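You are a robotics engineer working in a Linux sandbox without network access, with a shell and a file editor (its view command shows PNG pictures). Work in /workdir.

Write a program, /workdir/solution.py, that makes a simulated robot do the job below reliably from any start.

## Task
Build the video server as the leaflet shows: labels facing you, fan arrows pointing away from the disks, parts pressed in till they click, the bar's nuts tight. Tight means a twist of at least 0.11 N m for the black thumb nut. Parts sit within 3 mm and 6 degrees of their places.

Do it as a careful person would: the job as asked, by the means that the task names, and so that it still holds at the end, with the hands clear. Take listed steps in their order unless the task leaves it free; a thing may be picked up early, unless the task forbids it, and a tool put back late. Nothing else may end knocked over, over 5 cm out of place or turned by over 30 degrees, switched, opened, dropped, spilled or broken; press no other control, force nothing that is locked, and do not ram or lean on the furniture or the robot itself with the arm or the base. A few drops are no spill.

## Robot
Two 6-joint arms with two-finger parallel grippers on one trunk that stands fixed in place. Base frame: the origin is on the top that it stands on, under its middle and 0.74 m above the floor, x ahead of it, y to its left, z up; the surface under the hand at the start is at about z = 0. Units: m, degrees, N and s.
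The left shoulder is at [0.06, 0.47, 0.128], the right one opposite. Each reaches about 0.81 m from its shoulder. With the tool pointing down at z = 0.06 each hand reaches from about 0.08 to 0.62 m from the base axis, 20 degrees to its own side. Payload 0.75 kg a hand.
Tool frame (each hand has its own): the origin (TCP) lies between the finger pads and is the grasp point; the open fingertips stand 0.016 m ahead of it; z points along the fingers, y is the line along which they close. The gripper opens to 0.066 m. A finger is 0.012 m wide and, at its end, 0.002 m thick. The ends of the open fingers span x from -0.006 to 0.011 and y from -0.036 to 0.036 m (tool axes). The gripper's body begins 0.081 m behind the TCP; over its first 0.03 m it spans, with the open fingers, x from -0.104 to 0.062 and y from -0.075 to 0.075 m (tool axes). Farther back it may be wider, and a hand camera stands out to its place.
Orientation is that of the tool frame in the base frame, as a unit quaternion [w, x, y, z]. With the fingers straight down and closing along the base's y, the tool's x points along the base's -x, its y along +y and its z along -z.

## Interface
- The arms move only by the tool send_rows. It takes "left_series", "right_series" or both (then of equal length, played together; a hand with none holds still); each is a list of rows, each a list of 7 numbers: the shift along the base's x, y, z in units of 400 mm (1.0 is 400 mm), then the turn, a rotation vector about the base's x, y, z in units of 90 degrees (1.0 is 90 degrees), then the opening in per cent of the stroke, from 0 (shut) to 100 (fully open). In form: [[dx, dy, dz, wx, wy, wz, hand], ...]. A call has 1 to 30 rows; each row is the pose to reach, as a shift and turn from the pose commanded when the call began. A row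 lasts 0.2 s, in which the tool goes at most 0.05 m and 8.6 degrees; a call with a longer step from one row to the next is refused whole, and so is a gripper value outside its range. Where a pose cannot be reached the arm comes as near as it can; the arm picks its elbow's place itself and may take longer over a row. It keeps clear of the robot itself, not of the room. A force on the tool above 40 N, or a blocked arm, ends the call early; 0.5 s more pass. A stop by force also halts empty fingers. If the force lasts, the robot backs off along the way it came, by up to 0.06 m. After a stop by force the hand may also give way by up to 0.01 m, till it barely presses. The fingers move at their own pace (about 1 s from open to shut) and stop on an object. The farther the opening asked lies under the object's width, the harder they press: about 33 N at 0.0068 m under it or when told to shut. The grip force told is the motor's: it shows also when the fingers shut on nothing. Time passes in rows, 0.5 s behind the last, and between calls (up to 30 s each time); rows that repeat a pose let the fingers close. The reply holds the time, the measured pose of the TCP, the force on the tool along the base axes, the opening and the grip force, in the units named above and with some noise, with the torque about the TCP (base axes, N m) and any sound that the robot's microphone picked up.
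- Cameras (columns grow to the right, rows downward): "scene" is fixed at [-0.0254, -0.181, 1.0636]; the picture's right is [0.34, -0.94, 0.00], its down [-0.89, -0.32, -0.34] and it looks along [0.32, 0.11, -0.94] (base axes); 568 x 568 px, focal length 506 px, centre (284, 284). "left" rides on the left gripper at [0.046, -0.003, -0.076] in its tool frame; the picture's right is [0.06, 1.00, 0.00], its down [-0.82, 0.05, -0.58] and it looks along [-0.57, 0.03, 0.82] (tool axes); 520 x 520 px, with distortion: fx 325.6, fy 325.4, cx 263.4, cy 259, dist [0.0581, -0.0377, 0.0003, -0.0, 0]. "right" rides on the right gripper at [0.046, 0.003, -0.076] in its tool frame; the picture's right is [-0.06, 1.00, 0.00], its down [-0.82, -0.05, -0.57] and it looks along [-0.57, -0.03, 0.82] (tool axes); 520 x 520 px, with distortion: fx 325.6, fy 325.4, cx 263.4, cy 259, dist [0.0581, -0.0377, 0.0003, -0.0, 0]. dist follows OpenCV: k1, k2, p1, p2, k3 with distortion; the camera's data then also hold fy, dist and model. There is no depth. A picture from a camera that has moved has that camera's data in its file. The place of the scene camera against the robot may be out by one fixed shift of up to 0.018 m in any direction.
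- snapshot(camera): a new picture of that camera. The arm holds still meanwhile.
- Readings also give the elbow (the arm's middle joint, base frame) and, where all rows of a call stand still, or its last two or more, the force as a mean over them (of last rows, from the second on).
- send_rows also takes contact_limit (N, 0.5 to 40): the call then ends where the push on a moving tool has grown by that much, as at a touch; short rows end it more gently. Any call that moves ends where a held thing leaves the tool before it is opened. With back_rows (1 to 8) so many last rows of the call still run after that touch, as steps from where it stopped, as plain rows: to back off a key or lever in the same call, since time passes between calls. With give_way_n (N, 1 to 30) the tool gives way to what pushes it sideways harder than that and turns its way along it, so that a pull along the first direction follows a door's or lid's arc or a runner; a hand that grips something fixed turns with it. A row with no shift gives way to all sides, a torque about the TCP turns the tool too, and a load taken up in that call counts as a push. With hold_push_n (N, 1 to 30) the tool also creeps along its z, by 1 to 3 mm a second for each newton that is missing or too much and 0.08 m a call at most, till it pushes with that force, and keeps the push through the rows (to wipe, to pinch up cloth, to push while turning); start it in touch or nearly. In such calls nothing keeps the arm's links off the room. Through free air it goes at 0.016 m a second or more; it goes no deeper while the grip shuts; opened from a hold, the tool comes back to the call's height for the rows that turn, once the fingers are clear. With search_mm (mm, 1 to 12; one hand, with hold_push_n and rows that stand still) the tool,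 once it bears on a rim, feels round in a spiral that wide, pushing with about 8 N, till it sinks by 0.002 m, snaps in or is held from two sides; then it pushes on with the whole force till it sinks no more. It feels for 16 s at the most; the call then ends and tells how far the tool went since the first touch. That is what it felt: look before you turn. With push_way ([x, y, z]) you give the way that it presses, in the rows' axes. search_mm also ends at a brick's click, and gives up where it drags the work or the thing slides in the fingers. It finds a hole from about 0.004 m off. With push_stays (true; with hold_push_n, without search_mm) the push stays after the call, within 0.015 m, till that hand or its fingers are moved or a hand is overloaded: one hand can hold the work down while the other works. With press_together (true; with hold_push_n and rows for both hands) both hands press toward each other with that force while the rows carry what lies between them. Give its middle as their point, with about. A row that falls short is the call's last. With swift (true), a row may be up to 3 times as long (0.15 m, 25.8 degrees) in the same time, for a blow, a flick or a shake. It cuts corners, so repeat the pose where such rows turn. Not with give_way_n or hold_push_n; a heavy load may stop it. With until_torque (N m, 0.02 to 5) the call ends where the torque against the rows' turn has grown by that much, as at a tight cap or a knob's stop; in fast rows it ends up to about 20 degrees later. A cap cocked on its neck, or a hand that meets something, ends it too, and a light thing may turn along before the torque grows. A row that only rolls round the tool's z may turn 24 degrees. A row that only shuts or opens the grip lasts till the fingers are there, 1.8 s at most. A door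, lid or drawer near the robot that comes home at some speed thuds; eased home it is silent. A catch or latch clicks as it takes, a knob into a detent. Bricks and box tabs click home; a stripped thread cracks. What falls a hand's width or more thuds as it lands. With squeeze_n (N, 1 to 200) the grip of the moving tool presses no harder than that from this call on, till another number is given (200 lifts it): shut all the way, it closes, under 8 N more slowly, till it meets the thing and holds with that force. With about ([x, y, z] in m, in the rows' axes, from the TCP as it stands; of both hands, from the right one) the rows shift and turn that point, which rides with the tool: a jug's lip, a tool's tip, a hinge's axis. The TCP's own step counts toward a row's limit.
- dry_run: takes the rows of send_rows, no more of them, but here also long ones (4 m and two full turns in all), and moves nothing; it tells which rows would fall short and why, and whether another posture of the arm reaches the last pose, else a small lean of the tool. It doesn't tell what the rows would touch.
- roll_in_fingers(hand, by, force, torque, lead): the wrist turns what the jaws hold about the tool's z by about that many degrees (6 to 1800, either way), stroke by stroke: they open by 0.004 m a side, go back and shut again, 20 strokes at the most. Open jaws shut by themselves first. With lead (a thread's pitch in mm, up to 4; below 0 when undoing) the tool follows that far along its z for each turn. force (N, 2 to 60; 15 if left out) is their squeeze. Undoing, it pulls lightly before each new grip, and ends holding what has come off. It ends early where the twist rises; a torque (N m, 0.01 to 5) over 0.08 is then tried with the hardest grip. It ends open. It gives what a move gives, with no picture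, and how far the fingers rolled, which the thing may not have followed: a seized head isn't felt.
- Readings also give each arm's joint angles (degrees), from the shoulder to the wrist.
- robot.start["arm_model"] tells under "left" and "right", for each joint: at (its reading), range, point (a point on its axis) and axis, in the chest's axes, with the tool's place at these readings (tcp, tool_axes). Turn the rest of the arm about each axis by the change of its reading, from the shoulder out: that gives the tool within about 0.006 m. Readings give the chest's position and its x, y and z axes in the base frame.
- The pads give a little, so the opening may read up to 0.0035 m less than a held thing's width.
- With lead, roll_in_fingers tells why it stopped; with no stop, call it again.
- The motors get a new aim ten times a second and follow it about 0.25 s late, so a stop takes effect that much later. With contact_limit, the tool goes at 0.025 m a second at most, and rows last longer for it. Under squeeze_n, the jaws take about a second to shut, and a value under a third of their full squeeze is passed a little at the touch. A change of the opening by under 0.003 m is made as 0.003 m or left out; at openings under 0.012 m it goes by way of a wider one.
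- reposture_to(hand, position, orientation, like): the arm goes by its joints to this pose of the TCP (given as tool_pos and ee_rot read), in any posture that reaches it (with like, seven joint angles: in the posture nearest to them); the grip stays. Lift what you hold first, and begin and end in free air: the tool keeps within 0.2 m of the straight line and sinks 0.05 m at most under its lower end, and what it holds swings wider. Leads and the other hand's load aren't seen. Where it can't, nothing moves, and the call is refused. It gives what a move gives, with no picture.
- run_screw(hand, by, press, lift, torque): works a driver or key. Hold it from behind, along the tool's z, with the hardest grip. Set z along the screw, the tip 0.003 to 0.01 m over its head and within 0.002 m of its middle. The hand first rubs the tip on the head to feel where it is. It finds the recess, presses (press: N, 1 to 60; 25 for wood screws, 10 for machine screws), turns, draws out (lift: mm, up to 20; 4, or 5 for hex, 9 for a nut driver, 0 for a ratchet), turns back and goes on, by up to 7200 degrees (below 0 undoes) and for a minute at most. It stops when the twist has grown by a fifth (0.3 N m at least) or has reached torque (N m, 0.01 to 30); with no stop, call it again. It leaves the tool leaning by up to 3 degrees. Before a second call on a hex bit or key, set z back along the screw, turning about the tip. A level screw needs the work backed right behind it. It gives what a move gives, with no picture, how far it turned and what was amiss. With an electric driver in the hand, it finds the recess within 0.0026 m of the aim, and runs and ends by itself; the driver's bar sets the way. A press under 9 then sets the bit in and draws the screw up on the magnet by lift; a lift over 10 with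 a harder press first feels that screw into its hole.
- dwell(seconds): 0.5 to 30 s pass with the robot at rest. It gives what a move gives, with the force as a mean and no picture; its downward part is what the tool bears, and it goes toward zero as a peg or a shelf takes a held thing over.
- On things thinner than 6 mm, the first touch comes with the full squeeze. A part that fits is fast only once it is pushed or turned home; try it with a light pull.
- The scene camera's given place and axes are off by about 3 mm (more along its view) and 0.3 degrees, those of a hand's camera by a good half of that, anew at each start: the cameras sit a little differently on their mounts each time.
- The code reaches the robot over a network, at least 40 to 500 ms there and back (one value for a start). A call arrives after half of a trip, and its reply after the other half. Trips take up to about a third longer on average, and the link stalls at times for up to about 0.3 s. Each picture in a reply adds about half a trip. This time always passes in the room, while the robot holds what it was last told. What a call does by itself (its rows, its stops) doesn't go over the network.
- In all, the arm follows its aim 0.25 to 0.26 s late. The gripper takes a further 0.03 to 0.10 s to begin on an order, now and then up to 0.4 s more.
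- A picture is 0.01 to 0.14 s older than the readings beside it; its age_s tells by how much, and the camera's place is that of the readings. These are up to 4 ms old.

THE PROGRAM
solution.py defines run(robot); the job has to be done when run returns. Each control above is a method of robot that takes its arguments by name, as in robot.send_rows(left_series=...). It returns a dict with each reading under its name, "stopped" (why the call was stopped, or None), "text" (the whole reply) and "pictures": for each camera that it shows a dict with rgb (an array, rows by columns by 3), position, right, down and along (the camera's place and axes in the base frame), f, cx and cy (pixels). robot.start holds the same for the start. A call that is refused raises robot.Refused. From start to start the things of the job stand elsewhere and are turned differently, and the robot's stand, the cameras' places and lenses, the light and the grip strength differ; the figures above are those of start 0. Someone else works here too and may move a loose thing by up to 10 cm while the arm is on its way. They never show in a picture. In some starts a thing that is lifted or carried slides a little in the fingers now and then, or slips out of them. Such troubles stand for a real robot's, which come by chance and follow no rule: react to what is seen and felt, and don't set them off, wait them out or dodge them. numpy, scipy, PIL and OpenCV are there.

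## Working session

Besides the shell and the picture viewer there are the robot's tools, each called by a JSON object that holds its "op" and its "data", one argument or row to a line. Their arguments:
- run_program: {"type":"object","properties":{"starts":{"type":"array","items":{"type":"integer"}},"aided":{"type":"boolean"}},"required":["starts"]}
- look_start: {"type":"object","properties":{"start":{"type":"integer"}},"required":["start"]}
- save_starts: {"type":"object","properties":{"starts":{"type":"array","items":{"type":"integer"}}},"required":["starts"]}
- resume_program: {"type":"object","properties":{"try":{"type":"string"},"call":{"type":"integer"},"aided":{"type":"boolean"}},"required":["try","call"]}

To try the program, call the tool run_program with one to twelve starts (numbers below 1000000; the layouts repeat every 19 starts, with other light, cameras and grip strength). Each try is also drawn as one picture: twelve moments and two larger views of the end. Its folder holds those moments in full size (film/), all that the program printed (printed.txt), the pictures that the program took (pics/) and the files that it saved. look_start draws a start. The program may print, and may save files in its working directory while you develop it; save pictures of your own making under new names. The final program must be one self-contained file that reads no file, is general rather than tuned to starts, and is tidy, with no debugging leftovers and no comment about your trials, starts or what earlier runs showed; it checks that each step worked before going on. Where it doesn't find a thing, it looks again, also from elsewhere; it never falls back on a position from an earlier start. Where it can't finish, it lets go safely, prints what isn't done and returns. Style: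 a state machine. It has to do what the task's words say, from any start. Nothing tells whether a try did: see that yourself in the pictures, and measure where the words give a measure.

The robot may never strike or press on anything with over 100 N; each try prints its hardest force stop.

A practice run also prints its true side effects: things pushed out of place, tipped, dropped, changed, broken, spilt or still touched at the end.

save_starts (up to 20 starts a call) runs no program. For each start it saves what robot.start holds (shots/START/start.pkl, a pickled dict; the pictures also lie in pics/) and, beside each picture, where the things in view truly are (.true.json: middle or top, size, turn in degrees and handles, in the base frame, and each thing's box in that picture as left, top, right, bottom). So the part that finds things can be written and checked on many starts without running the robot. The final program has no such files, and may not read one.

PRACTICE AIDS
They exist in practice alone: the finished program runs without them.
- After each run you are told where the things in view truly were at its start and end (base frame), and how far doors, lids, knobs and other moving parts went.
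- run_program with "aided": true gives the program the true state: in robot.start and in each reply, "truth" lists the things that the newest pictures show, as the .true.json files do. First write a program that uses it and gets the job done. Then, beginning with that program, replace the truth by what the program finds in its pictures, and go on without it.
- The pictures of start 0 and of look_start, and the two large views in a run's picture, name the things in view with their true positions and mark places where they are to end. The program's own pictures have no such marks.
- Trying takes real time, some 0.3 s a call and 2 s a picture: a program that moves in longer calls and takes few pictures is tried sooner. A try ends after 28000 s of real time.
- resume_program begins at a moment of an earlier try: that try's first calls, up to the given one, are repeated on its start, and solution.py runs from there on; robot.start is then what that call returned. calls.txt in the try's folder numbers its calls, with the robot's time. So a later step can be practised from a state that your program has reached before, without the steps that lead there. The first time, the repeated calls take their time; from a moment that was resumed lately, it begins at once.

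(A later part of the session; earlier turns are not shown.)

```bash
cd /workdir; cat src/h_kinds.py src/i_finding.py
```

```text
# ----------------------------------------------------------------------------
# The sorts of part: how they rest, are gripped and go in
# ----------------------------------------------------------------------------

SAME = (np.eye(4),)
HALF_TURNS = (np.eye(4), rz(180))
BRICK_TURNS = (np.eye(4), rz(180), rx(180), ry(180))
SQUARE_TURNS = tuple(flip @ ry(angle) for flip in HALF_TURNS for angle in range(0, 360, 90))
ROUND_TURNS = tuple(rz(angle) for angle in range(0, 360, 15))
FACES = (Z, -Z, X, -X, Y, -Y)

Hold = collections.namedtuple("Hold", "axis width point outward span aside", defaults=(Z, 30, 3.0))
Hold.__doc__ = """Grips that close along an axis on a point, from within span of the outward direction."""
Fitting = collections.namedtuple("Fitting", "entry end force lean")
Fitting.__doc__ = """Heights over the seat at which a part meets the rim and comes to rest, the force
that clicks it in, and how far the hand may lean meanwhile."""


def upright(up):
    """The least turn that brings this direction of a part to the top."""
    return rx(180) if up[2] < -0.999 else turn(unit(np.cross(up, Z)) * deg(np.arccos(min(up[2], 1))))


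class Kind:
    """Turns that are alike leave a part as it is; twins differ only by its marks. Ups are
    its sides that can be on top as it rests."""

    PAD = 10.0

    def __init__(self, name, shape, colour, holds, fitting, ups=(Z,), alike=SAME, twins=SAME, racks=(), weight=0.3):
        self.name, self.shape, self.colour, self.fitting = name, shape, colour, fitting
        self.ups, self.alike, self.twins, self.racks, self.weight = ups, np.array(alike), twins, racks, weight
        self.skin = skin([solid for solid in shape.solids if solid not in shape.marks], 5)
        self.size = shape.high - shape.low
        grips, widths = [], []
        for hold in holds:
            for axis in (hold.axis, -hold.axis):
                frame = shift(*hold.point)
                frame[:3, :3] = np.c_[np.cross(hold.outward, axis), axis, -hold.outward]
                for angle in np.arange(-hold.span, hold.span + 1, 5 if hold.span < 50 else 7.5):
                    grips.append(frame @ ry(angle) @ shift(-hold.aside, 0, -self.PAD))
                    widths.append(hold.width)
        self.grips, self.widths = np.array(grips), np.array(widths)

    def outlines(self):
        """Attitudes at rest that differ in outline."""
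        kept, same = [], np.array([a @ b for a in self.alike for b in self.twins])
        for attitude in (yaw @ upright(up) for up in self.ups for yaw in ROUND_TURNS):
            if not kept or np.abs(np.array(kept)[:, None] - attitude @ same).max((2, 3)).min() > 0.05:
                kept.append(attitude)
        return kept


def disk_kind(name):
    return Kind(name + " disk", DISKS[name], DISK_COLOURS[name], [Hold(X, 15, (0, 0, 30))], Fitting(32.3, 0, 32, 25),
                (Z,), twins=HALF_TURNS, racks=[shift(*rack, 46.3) for rack in DISK_RACKS], weight=2.0)


HEAT_SINK = Kind("heat sink", SINK, (95, 92, 88), [Hold(X, 40, (0, 0, 6))], Fitting(4.4, 0, 0, 20),
                 alike=HALF_TURNS, weight=0.8)
PUSH_PIN = Kind("push pin", PIN, WHITE, [Hold(Y, 13, (0, 0, 6), span=90, aside=3.8)], Fitting(9, 0, 18, 55),
                (X, -X, -Z), ROUND_TURNS, weight=0)
MEMORY_MODULE = Kind("memory module", MEMORY, LEAF, [Hold(X, 4, (0, 0, 5))], Fitting(17.1, 0, 18, 20),
                     twins=HALF_TURNS, racks=[shift(*rack, 23) for rack in MEMORY_RACKS], weight=0.1)
POWER_CARD = Kind("camera power card", CARD, PURPLE, [Hold(X, 1.6, (0, 0, 12))], Fitting(17.1, 0, 20, 20),
                  twins=HALF_TURNS, racks=[shift(*CARD_RACK, 34)])
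POWER_MODULE = Kind("power module", POWER, ORANGE,
                    [Hold(X, 26, 10 * side * Z, side * Z, 90) for side in (1, -1)]
                    + [Hold(Z, 46, 8 * side * Y, side * Y, 105) for side in (1, -1)],
                    Fitting(10.1, 0, 18, 50), FACES, twins=BRICK_TURNS, weight=1.2)
CASE_FAN = Kind("case fan", FAN, BLACK,
                [Hold(Y, 25, 18 * side, side, 45) for side in FACES[:4]]
                + [Hold(np.cross(Y, side), 60, 14 * side, side, 97.5) for side in FACES[:4]],
                Fitting(15.1, 0, 22, 50), FACES, twins=SQUARE_TURNS, weight=0.5)
CLAMP_BAR = Kind("disk clamp bar", BAR, (170, 170, 160), [Hold(Y, 18, (0, 0, 4), span=20)], Fitting(14.1, 0, 0, 20),
                 alike=BRICK_TURNS, racks=[shift(*BAR_RACK, 20)])
THUMB_NUT = Kind("thumb nut", NUT, BLACK, [Hold(Y, 19.5, (0, 0, 4.5), span=45, aside=0.5)], Fitting(8.4, 4.6, 0, 11),
                 (Z, X), [flip @ yaw for flip in (np.eye(4), rx(180)) for yaw in ROUND_TURNS], weight=0)

# The leaflet's steps: each part and its seat in the chassis.
STEPS = [(HEAT_SINK, shift(CPU_X, PCB_Y, 34.7)),
         *((PUSH_PIN, shift(CPU_X, PCB_Y + side * PIN_SPAN, 29.8)) for side in (-1, 1)),
         *((MEMORY_MODULE, shift(x, PCB_Y, PCB + 15)) for x in MEMORY_XS),
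         (POWER_CARD, shift(CARD_X, PCB_Y, PCB + 26)),
         (POWER_MODULE, shift(POWER_X, PCB_Y, PCB + 23)),
         *((CASE_FAN, shift(x, FAN_Y, FLOOR + 30)) for x in FAN_XS[::-1]),
         *((disk_kind(name), shift(x, DISK_Y, PCB + 38)) for name, x in zip(DISK_COLOURS, DISK_XS)),
         (CLAMP_BAR, shift(0, DISK_Y, POST_TOP + 3)),
         *((THUMB_NUT, shift(side * STUD_X, DISK_Y, 105.3)) for side in (-1, 1))]


class Part(Body):
    """A part that has been found. Its carrier is the tray if it is in a rack, and the
    chassis once it is built in."""

    def __init__(self, kind, pose, carrier=None):
        super().__init__(kind.shape, pose)
        self.kind, self.carrier, self.in_hand = kind, carrier, None
        self.views, self.share, self.turned_right = [], 0.0, len(kind.twins) == 1


# ----------------------------------------------------------------------------
# What is known to be on the table
# ----------------------------------------------------------------------------

class World:
    """The kit, its surroundings and the parts found so far, in the kit's frame."""

    def __init__(self):
        self.chassis, self.tray, self.table = (Body(shape, np.eye(4)) for shape in (CHASSIS, TRAY, TABLE_TOP))
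        self.leaflet, self.walls = Body(LEAFLET, LEAFLET_PLACE), Body(WALLS, WALLS_PLACE)
        self.stand = Body(STAND, shift(-310, 5, 0))
        self.unsurveyed, self.clutter = [Body(UNSURVEYED, np.eye(4))], None
        self.parts, self.reliefs = [], {}

    def fixtures(self):
        return [self.chassis, self.tray, self.table, self.leaflet, self.walls, self.stand]

    def bodies(self):
        return self.fixtures() + self.parts

    def loose(self, kind):
        return [part for part in self.parts if part.kind is kind and part.carrier is not self.chassis]

    def move(self, carrier, pose):
        motion = pose @ inv(carrier.pose)
        for body in [carrier, *(part for part in self.parts if part.carrier is carrier)]:
            body.pose = motion @ body.pose

    def relief(self, *without):
        loose = [body for body in self.parts + self.unsurveyed if body not in without]
        return self.kept_relief(loose, self.kept_relief(self.fixtures(), self.clutter))

    def kept_relief(self, bodies, ground=None):
        key = ground, *((body.shape, body.pose.tobytes()) for body in bodies)
        self.reliefs[key] = self.reliefs.pop(key, None) or Relief(bodies, ground)
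        if len(self.reliefs) > 5:
            del self.reliefs[next(iter(self.reliefs))]
        return self.reliefs[key]

    def floor(self, points):
        """The height of the table or the tray under some points."""
        x, y, _ = np.moveaxis(apply(inv(self.tray.pose), points), -1, 0)
        return BOARD_TOP * ((x > BOARD_X[0]) & (x < BOARD_X[1]) & (y > BOARD_Y[0]) & (y < BOARD_Y[1]))

    def settled(self, kind, pose):
        """The pose in which a part rests near this one: flat, or leaning on the tray's edge."""
        up = max(kind.ups, key=lambda up: pose[2, :3] @ up)
        if kind is PUSH_PIN and abs(pose[2, 2]) < 0.7:
            pose, up = pose @ rz(yaw_of(pose[2])), X
        flat = placed(upright(pose[:3, :3] @ up) @ pose, pose[:3, 3] * [1, 1, 0])
        points = apply(flat, kind.skin)
        lowest = points[:, 2].min()
        sole = points[points[:, 2] < lowest + 0.1]
        floor = self.floor(sole)
        if np.ptp(floor) == 0 or kind.size.max() < 30:
            return shift(z=np.median(floor) - lowest) @ flat
        height, *slope = linprog([1, 0, 0], -np.c_[np.ones(len(sole)), sole[:, :2] - flat[:2, 3]], -floor,
                                 bounds=[(0, 20), (-0.4, 0.4), (-0.4, 0.4)]).x
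        tilt = inv(upright(unit(np.r_[-np.array(slope), 1])))
        return placed(tilt @ flat, flat[:3, 3] + Z * (height - lowest / tilt[2, 2]))


# ----------------------------------------------------------------------------
# Finding the parts in pictures
# ----------------------------------------------------------------------------

PITCH = 2.0
CELLS = np.stack(np.meshgrid(np.arange(-340, 440, PITCH), np.arange(-660, 520, PITCH), [0.0], indexing="ij"), -1)[:, :, 0]
TONES = np.array([[1 / 3, 1 / 3, 1 / 3], [1.4, -1.4, 0], [0.7, 0.7, -1.4]], np.float32)


def tone(colours):
    """Brightness and hue of colours, on a scale where light adds."""
    return np.log(np.asarray(colours, np.float32) + 6) @ TONES.T


def blurred(values, weights, size):
    """The weighted mean round each cell, and the weight that went into it."""
    def box_blur(image):
        return cv2.blur(cv2.blur(image.astype(np.float32), (size, size)), (size, size))
    total = box_blur(weights)
    if values.ndim > weights.ndim:
        weights, total = weights[..., None], total[..., None]
    return box_blur(values * weights) / (total + 1e-3), total


class Ground:
    """The bare table and tray as a picture shows them, seen from above and freed from the light."""

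    def __init__(self, view, world):
        self.view, eye = view, view.pose[:3, 3]
        rough = CELLS[::6, ::6]
        i, j = np.nonzero(view.inside(view.project(rough)) & (norm(rough - eye, axis=2) < min(2.1 * eye[2], 520)))
        self.window = np.s_[6 * i.min(initial=60):6 * i.max(initial=1), 6 * j.min(initial=90):6 * j.max(initial=1)]
        self.points = points = CELLS[self.window].copy()
        points[..., 2] = world.floor(points)
        pixels = view.project(points)
        shown = view.inside(pixels, 3) & (norm(points - eye, axis=2) < min(2.1 * eye[2], 520))
        shown[shown] = view.sees(view.scene(), points[shown], 0.06)
        colours = tone(sample(view.smoothed(1.0), pixels))
        self.shown, self.bare = np.zeros_like(shown), np.zeros_like(colours)
        self.change = np.zeros_like(colours)
        for level, colour in ((0, TABLE), (BOARD_TOP, BOARD)):
            mask = cv2.erode((shown & (points[..., 2] == level)).astype(np.uint8), np.ones((3, 3))) > 0
            change = colours - tone(colour)
            usual = mask & (norm(change[..., 1:], axis=2) < 0.45)
            if usual.sum() < 100:
                continue
            light = typical = np.median(change[usual], axis=0)
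            for scatter in (0.3, 0.2):
                local, total = blurred(change - typical, mask * np.exp(-0.5 * ((change - light) ** 2).sum(2) / scatter ** 2), 35)
                light = typical + local
            self.shown |= mask
            self.bare[mask], self.change[mask] = tone(colour), (change - light)[mask]

    def likeness(self, kind):
        """How much each cell has the colour of this sort of part rather than the ground's."""
        way = tone(kind.colour) - self.bare
        along = (self.change * way).sum(2) / (way * way).sum(2)
        aside = norm(self.change - np.clip(along, 0, 1.6)[..., None] * way, axis=2)
        return np.clip(along, 0, 1) * np.exp(-0.5 * (aside / (0.2 + 0.3 * norm(way, axis=2))) ** 2)

    def sightings(self, kind, world):
        """Rated guesses of where such a part lies: each a few poses whose outlines cover a patch of its colour."""
        likeness = self.likeness(kind)
        size = int(np.sort(kind.size)[1] / PITCH / 3) * 2 + 1
        (inner, seen), (outer, _) = blurred(likeness, self.shown, size), blurred(likeness, self.shown, 3 * size)
        peaks = (inner - outer) * np.minimum(2 * seen, 1)
        spots = np.argwhere((peaks == cv2.dilate(peaks, np.ones((2 * size + 1,) * 2))) & (peaks > 0.13))
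        spots = sorted(spots.tolist(), key=lambda spot: -peaks[tuple(spot)])[:5]
        return [self.outline_guesses(kind, world, likeness, np.array(spot)) for spot in spots]

    def outline_guesses(self, kind, world, likeness, spot):
        point, reach = self.points[tuple(spot)], int(0.3 * kind.size.max() / PITCH) + 2
        half = int(kind.size.max() / PITCH) + 4
        shown, coloured = (cv2.getRectSubPix(np.pad(image.astype(np.float32), 1), (2 * (half + reach) + 1,) * 2,
                                             (spot[1] + 1.0, spot[0] + 1.0))
                           for image in (self.shown, likeness * self.shown))
        guesses = []
        for attitude in kind.outlines:
            corners = apply(attitude, kind.shape.corners)
            pose = placed(attitude, point - Z * corners[:, 2].min())
            corners = self.view.on_level(self.view.project(corners + pose[:3, 3]), point[2])[:, :2] - point[:2]
            middle = (corners.min(0) + corners.max(0)) / 2
            inside = np.zeros((2 * half + 1,) * 2, np.uint8)
            for solid in np.split(np.rint(8 * ((corners - middle) / PITCH + half)).astype(np.int32), kind.shape.starts[1:]):
                cv2.fillConvexPoly(inside, cv2.convexHull(solid[:, ::-1]), 1, shift=3)
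            rim = cv2.dilate(inside, np.ones((7, 7))) - inside
            (filled, area), (spilt, border) = ([cv2.matchTemplate(image, mask.astype(np.float32), cv2.TM_CCORR)
                                                for image in (coloured, shown)] for mask in (inside, rim))
            score = filled / (0.75 * area + 0.25 * inside.sum()) - spilt / (border + 1)
            best = np.unravel_index(score.argmax(), score.shape)
            guesses.append((score[best], shift(*(np.array(best) - reach) * PITCH - middle) @ pose))
        guesses.sort(key=lambda guess: -guess[0])
        poses = [pose for score, pose in guesses[:4] if score > guesses[0][0] - 0.08]
        return guesses[0][0], point, self.view, poses


def best_views(views, part, count=3):
    """The views that show most of a part."""
    points = apply(part.pose, part.kind.skin[::max(1, len(part.kind.skin) // 60)])

    def worth(view):
        if not view.inside(view.project(points)).any():
            return 0
        others = [body for body in view.scene() if body is not part]
        return view.sees(others, points, 2).mean() ** 2 / norm(view.pose[:3, 3] - part.pose[:3, 3])

    rated = sorted(((worth(view), k) for k, view in enumerate(views)), reverse=True)
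    return [views[k] for value, k in rated[:count] if value > 0.25 * rated[0][0]]


def fit_part(part, views, world, doubt):
    """Lays a resting part on its edges; doubt is how far it may be off, in mm."""
    if part.carrier:
        prior = spread(0.2, 0.3, 0.2, 0.3, 0.3, 0.2)
    else:
        part.pose = world.settled(part.kind, part.pose)
        tilt = 0.5 + (np.abs(part.pose[2, :3]).max() < 0.999) * (1 + doubt / 3)
        prior = spread(doubt, doubt, 0.2 + tilt / 2, tilt, tilt, min(10, deg(1.6 * doubt / part.kind.size.max())))
    fit = align(views, [part], part.pose[:3, 3], prior)
    part.share = fit.share * min(fit.count / 20, 1)
    return part.share


def tell_twins(part):
    """Turns a part so that its marks agree with its pictures. Returns the likelier poses."""
    poses = [part.pose @ twin for twin in part.kind.twins]
    evidence = np.zeros(len(poses))
    for view in part.views:
        for k, part.pose in enumerate(poses):
            edges = Edges(view, view.scene([part]), [part], part.pose[:3, 3], reach=1, marks_only=True)
            if edges.count:
                evidence[k] += edges.weight @ (edges.likeness.max(1) - 0.5)
    order = np.argsort(-evidence)
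    part.pose, part.evidence = poses[order[0]], evidence[order]
    poses = [poses[k] for k in order if evidence[k] > evidence.max() - 4]
    part.turned_right = len(poses) == 1
    return poses


class Finder:
    """Searches pictures for the parts that are missing, and maps where the table is free."""

    LEAST_SHARE = 0.5

    def __init__(self, world):
        self.world, self.grounds = world, []
        self.free = np.zeros(CELLS.shape[:2], bool)

    def missing(self):
        wanted = collections.Counter(kind for kind, _ in STEPS)
        return wanted - collections.Counter(part.kind for part in self.world.parts)

    def search(self, views):
        for kind, count in self.missing().items():
            self.keep(self.in_racks(kind, views), count)
        grounds = [Ground(view, self.world) for view in views]
        for kind in sorted(self.missing(), key=lambda kind: -kind.size.prod()):
            self.keep(self.on_ground(kind, grounds), self.missing()[kind])
        return grounds

    def keep(self, parts, count):
        for part in sorted(parts, key=lambda part: -part.share):
            if count and part.share > self.LEAST_SHARE and not any(
                    norm(part.pose[:3, 3] - other.pose[:3, 3]) < (part.kind.size.min() + other.kind.size.min()) / 2
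                    for other in self.world.parts):
                tell_twins(part)
                self.world.parts.append(part)
                for view in part.views:
                    view.scenery.append(part)
                count -= 1

    def in_racks(self, kind, views):
        for rack in kind.racks:
            part = Part(kind, self.world.tray.pose @ rack, self.world.tray)
            part.views = best_views(views, part)
            if part.views:
                fit_part(part, part.views, self.world, 0)
                yield part

    def on_ground(self, kind, grounds):
        sightings = [s for ground in grounds for s in ground.sightings(kind, self.world) if s[0] > 0.2]
        views, tried, parts = [ground.view for ground in grounds], [], []
        for score, point, view, poses in sorted(sightings, key=lambda sighting: -sighting[0]):
            centre = poses[0][:3, 3]
            if (len(tried) >= 10 or sum(norm(centre - other) < 0.5 * kind.size.max() for other in tried) > 1
                    or not view.sees(self.world.parts + [p for p in parts if p.share > 0.65], point[None])[0]):
                continue
            tried.append(centre)
            guesses = [Part(kind, pose) for pose in poses]
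            shown = best_views(views, guesses[0]) or [view]
            part = max(guesses, key=lambda guess: fit_part(guess, shown, self.world, 2 + kind.size.max() / 25))
            fit_part(part, shown, self.world, 2)
            part.views = best_views(views, part, 5)
            parts.append(part)
        return parts
```

```bash
cd /workdir; cat dev/harness.py dev/lib.py dev/rec.py dev/fake.py dev/surveys.py dev/find_test.py dev/t_survey.py; cat /tmp/ftest.py
```

```text
import sys,time,pickle,traceback; sys.path.insert(0,'/workdir/dev')
exec(open('/workdir/dev/lib.py').read())
from rec import Rec
_out=open('out.txt','w',buffering=1); _print=print
def print(*a,**k): _print(*a,file=_out,**k)
def extra(r): return [l for l in r['text'].split('\n') if not l.startswith(('left_','right_','chest','time_s','left joints','right joints'))]
_n=[0]
def shot(view,name,bodies=None,**k):
    _n[0]+=1; cv2.imwrite('o%03d_%s.jpg'%(_n[0],name),overlay(view,view.scene(bodies or []),bodies or view.scenery,label=name,**k),[1,90])
def guarded(f):
    def run(robot):
        try: f(Rec(robot))
        except Exception: print(traceback.format_exc()); _print('EXC',traceback.format_exc()[-300:])
    return run
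def truth(start=None):
    """true parts in the kit frame: list of (name, centre, yaw, tilt)"""
    import json,glob
    if start is None: start=int(os.getcwd().split('start')[-1]) if 'start' in os.getcwd() else 1
    T=[]
    for f in glob.glob(f'/workdir/shots/{start%19}/pics/*.true.json'):
        for t in json.load(open(f))['things']:
            c=np.array(t['centre'])*1e3
            if not any(n==t['name'] and norm(c-d)<3 for n,d,*_ in T): T.append((t['name'],c,t.get('yaw'),t.get('tilt')))
    o=[c for n,c,*_ in T if n=='disk clamp bar'][0]-[10,205,20]; o[2]=0
    return [(n,c-o,y,t) for n,c,y,t in T]
import glob as _g
for _f in sorted(_g.glob('/workdir/src/*.py')): exec(compile(open(_f).read(),_f,'exec'))
np.set_printoptions(suppress=True,precision=2,linewidth=170)
def render(view,scene,step=1):
    u,v=np.meshgrid(np.arange(0,view.size[0],step),np.arange(0,view.size[1],step))
    d,h,c=view.cast(scene,view.slopes(np.stack([u,v],-1).reshape(-1,2)))
    return np.nan_to_num(c.reshape(u.shape+(3,)),nan=60).clip(0,255).astype(np.uint8)
def overlay(view,scene,bodies=None,scale=2,crop=None,gamma=0.6,label=None):
    im=cv2.resize(view.rgb,None,fx=scale,fy=scale,interpolation=cv2.INTER_CUBIC); im=np.ascontiguousarray((255*(im/255.)**gamma).astype(np.uint8)[...,::-1])
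    e=Edges(view,scene,scene if bodies is None else bodies,np.zeros(3),most=4000)
    if e.count:
        l=e.likeness_at(np.zeros((1,6)))[:,0]
        for p,a in zip(view.project(e.points),l): cv2.circle(im,tuple((((p+.5)*scale-.5)*8).astype(int)),7,(0,255,255) if a>0.55 else (0,0,255),-1,cv2.LINE_AA,3)
    if crop is not None:
        c,h=crop; c=view.project(np.array(c,float)); im=cv2.getRectSubPix(im,(int(2*h*scale),)*2,tuple(((c+.5)*scale-.5).tolist()))
    im=np.ascontiguousarray(im[::-1,::-1])
    if label: cv2.putText(im,str(label),(2,14),0,.5,(255,0,255))
    return im
def sheet(ims,cols,path='/workdir/v/a.png'):
    ims=list(ims)
    while len(ims)%cols: ims.append(np.zeros_like(ims[0]))
    cv2.imwrite(path,np.vstack([np.hstack(ims[i:i+cols]) for i in range(0,len(ims),cols)]))
import pickle,time,cv2,os,numpy as np
class Rec:
    """Wraps the robot and logs every call."""
    def __init__(s,robot):
        s.r=robot; s.Refused=robot.Refused; s.start=robot.start; s.n=0; s.note=None
        s.f=open('log.pkl','wb'); s.save('start',{},robot.start,0)
    def save(s,name,k,r,dt):
        d=dict(r); d['pictures']={c:{a:b for a,b in p.items() if a!='rgb'} for c,p in r.get('pictures',{}).items()}
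        for c,p in r.get('pictures',{}).items(): d['pictures'][c]['png']=cv2.imencode('.png',p['rgb'])[1]
        pickle.dump(dict(n=s.n,name=name,args=k,reply=d,dt=dt,note=s.note),s.f); s.f.flush()
    def __getattr__(s,name):
        def call(**k):
            t=time.time(); r=getattr(s.r,name)(**k)
            if name!='dry_run': s.n+=1
            s.save(name,k,r,time.time()-t); return r
        return call
def load(run):
    out=[]; f=open(os.path.join(run,'log.pkl'),'rb')
    while True:
        try: out.append(pickle.load(f))
        except (EOFError,pickle.UnpicklingError): return out
def rgb(p): return cv2.imdecode(p['png'],1)
"""A crude stand-in for the robot (kinematics and rendered pictures), to catch plain bugs."""
import pickle
class Fake:
    class Refused(Exception): pass
    def __init__(s,start=0,kit=(285,-20),bodies=None):
        s.start=pickle.load(open(f'/workdir/shots/{start}/start.pkl','rb')); s.last=dict(s.start); s.t=0; s.base=shift(-kit[0],-kit[1],0); s.cmd={}; s.mount={}; s.w={}
        s.bodies=bodies if bodies is not None else [Body(KIT,np.eye(4)),Body(LEAFLET,LEAFLET_PLACE)]
        for side in ('left','right'):
            w,x,y,z=s.start[side+'_ee_rot']; T=shift(*1000*np.array(s.start[side+'_tool_pos'])); T[:3,:3]=Rotation.from_quat([x,y,z,w]).as_matrix()
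            s.cmd[side]=T; s.mount[side]=inv(T)@camera_pose(s.start['pictures'][side]); s.w[side]=66.
    def reply(s):
        r=dict(s.last,pictures={},stopped=None,text='',time_s=round(s.t,1))
        for side,T in s.cmd.items():
            x,y,z,w=Rotation.from_matrix(T[:3,:3]).as_quat(); r[side+'_tool_pos']=list(T[:3,3]/1000); r[side+'_ee_rot']=[w,x,y,z]; r[side+'_width']=s.w[side]/1000
        return r
    def send_rows(s,**k):
        for side in s.cmd:
            rows=k.get(side+'_series')
            if not rows: continue
            assert len(rows)<=30
            P=[s.cmd[side]]+[nudged(s.cmd[side],np.array(r[:6])*np.repeat([400,90],3)) for r in rows]
            for a,b in zip(P,P[1:]): g=gap_between(a,b); assert g[0]<50 and g[1]<(24 if g[0]<1e-6 else 8.6),g
            s.cmd[side]=P[-1]; s.w[side]=rows[-1][6]*.66; s.t+=.2*len(rows)+.6
        return s.reply()
    def reposture_to(s,hand,position,orientation):
        w,x,y,z=orientation; T=shift(*1000*np.array(position)); T[:3,:3]=Rotation.from_quat([x,y,z,w]).as_matrix(); s.cmd[hand]=T; s.t+=.85; return s.reply()
    def snapshot(s,camera):
        p=dict(s.start['pictures'][camera]); C=s.cmd[camera]@s.mount[camera]
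        p.update(position=list(C[:3,3]/1000),right=list(C[:3,0]),down=list(C[:3,1]),along=list(C[:3,2]))
        v=View(p,s.base@C); p['rgb']=cv2.GaussianBlur(render(v,s.bodies+[Body(Shape(finger_solids(s.w[camera],BLACK)),s.base@s.cmd[camera])]),(0,0),.7); s.t+=.3
        return dict(pictures={camera:p},stopped=None,text='')
    def roll_in_fingers(s,**k): return dict(s.reply(),text='tight')
import pickle,glob,json
exec(open('/workdir/dev/lib.py').read())
def truth(start):
    T=[]
    for f in glob.glob(f'/workdir/shots/{start%19}/pics/*.true.json'):
        for t in json.load(open(f))['things']:
            c=np.array(t['centre'])*1e3
            if not any(n==t['name'] and norm(c-d)<3 for n,d,*_ in T): T.append((t['name'],c,t.get('yaw'),t.get('tilt')))
    o=[c for n,c,*_ in T if n=='disk clamp bar'][0]-[10,205,20]; o[2]=0
    return [(n,c-o,y,t) for n,c,y,t in T]
RUNS={int(p.split('start')[1].split('/')[0]):p for p in sorted(glob.glob('/workdir/runs/00[79]_start*/survey.pkl'))}
def views_of(start,scenery):
    d=pickle.load(open(RUNS[start],'rb')); V=[]
    for side in d:
        for v in d[side]['views']:
            p=dict(rgb=cv2.imdecode(v['png'],1),f=v['f'][0],fy=v['f'][1],cx=v['c'][0],cy=v['c'][1],dist=v['lens'])
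            V.append(View(p,v['pose'],scenery,[Body(finger_mask(66),inv(d[side]['mount']))])); V[-1].side=side
    return V,d
import sys,time
exec(open('/workdir/dev/surveys.py').read())
NAMES={'black thumb nut':'thumb nut'}
def load_world(s):
    w=World(); V,d=views_of(s,[]); w.stand.pose=d['right']['base']; w.unsurveyed=[]
    for v,r in zip(V,[r for side in d for r in d[side]['views']]):
        v.scenery=w.bodies(); v.pose=r['cam']; e=v.pose
        f=align([v],[w.chassis,w.tray],e[:3,3],spread(.5,.5,.5,.12,.12,.12),move_views=True)
        if f.share<.35 or f.count<25: v.pose=e
    return w,V,d
def report(s,w):
    T=[(NAMES.get(n,n.replace(' drive','')),c,y,t) for n,c,y,t in truth(s)]; out=[]
    for p in w.parts:
        m=[(norm(c-p.pose[:3,3]),c,y,t) for n,c,y,t in T if n==p.kind.name]; dd=min(m,key=lambda x:x[0]) if m else (99,0,0,0)
        out.append('%s%s %.2f%s%s'%('**' if dd[0]>2.5 else '',p.kind.name.split()[0 if 'disk' in p.kind.name or 'mod' in p.kind.name else -1],p.share,' e%.1f'%dd[0]+(str(p.pose[:3,3].round()) if dd[0]>2.5 else '') if dd[0]>1.5 else '','' if len(p.kind.twins)==1 else ' [%s%.0f]'%('' if p.turned_right else '?',p.evidence[0]-p.evidence[1])))
    return ', '.join(out)
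if __name__=='__main__':
  for s in [int(a) for a in sys.argv[1:]] or sorted(RUNS):
    w,V,d=load_world(s); t=time.process_time(); F=Finder(w); F.search(V)
    print(s,'cpu %.1f'%(time.process_time()-t),report(s,w),'MISSING',[k.name for k in F.missing().elements()])
    pickle.dump([(p.kind.name,p.pose,p.carrier is not None) for p in w.parts],open('/tmp/found%d.pkl'%s,'wb'))
import sys,time,pickle; sys.path.insert(0,'/workdir/dev')
exec(open('/workdir/dev/lib.py').read())
from rec import Rec
SURVEY={'right':[(130,-120),(130,30),(-200,-30),(-200,-250),(-60,-290),(-50,-420),(120,-420),(260,-330),(90,-260)],
        'left':[(130,120),(260,280),(130,330),(20,290),(-110,330),(-200,200)]}
def run(robot):
    robot=Rec(robot); w=World(); arms={s:Arm(robot,s,w) for s in ('left','right')}; out={}
    arms['left'].travel(Arm.HOME)
    for s in ('right','left'):
        a=arms[s]; t=time.process_time(); V=[a.find_kit()]; print(s,'kit',V[0].fit.share,a.calibration.values,'cpu %.2f'%(time.process_time()-t))
        for x,y in SURVEY[s]:
            t=time.process_time()
            try: q=a.vantage(np.array([x,y,10.]),290); a.travel(q)
            except Trouble as e: print(x,y,e); continue
            v=a.look(); V.append(v)
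            print(x,y,'q',a.q,'miss',a.q-q,'share %.2f n %d'%(v.fit.share,v.fit.count),v.fit.step,'t',a.reply['time_s'],'cpu %.2f'%(time.process_time()-t))
        f=a.find_fingers(V); print('fingers',f.share,f.step,a.calibration.values)
        a.travel(Arm.HOME)
        out[s]=dict(cal=a.calibration.values,base=a.calibration.base,cov=a.calibration.covariance,mount=a.mount,given=a.given_mount,first_base=a.calibration.first_base,
                    views=[dict(pose=v.pose,q=v.q,png=cv2.imencode('.png',v.rgb)[1],f=v.focal,c=v.centre,lens=v.lens,share=v.fit.share,cam=a.calibration.camera(v.q)) for v in V])
    pickle.dump(out,open('survey.pkl','wb'))
import sys,os
os.makedirs('/tmp/w/x_start%s'%sys.argv[2],exist_ok=True); os.chdir('/tmp/w/x_start%s'%sys.argv[2])
exec(open(sys.argv[1]).read()); exec(open('/workdir/dev/fake.py').read())
run(Fake(int(sys.argv[2]),kit=eval(sys.argv[3])))
```

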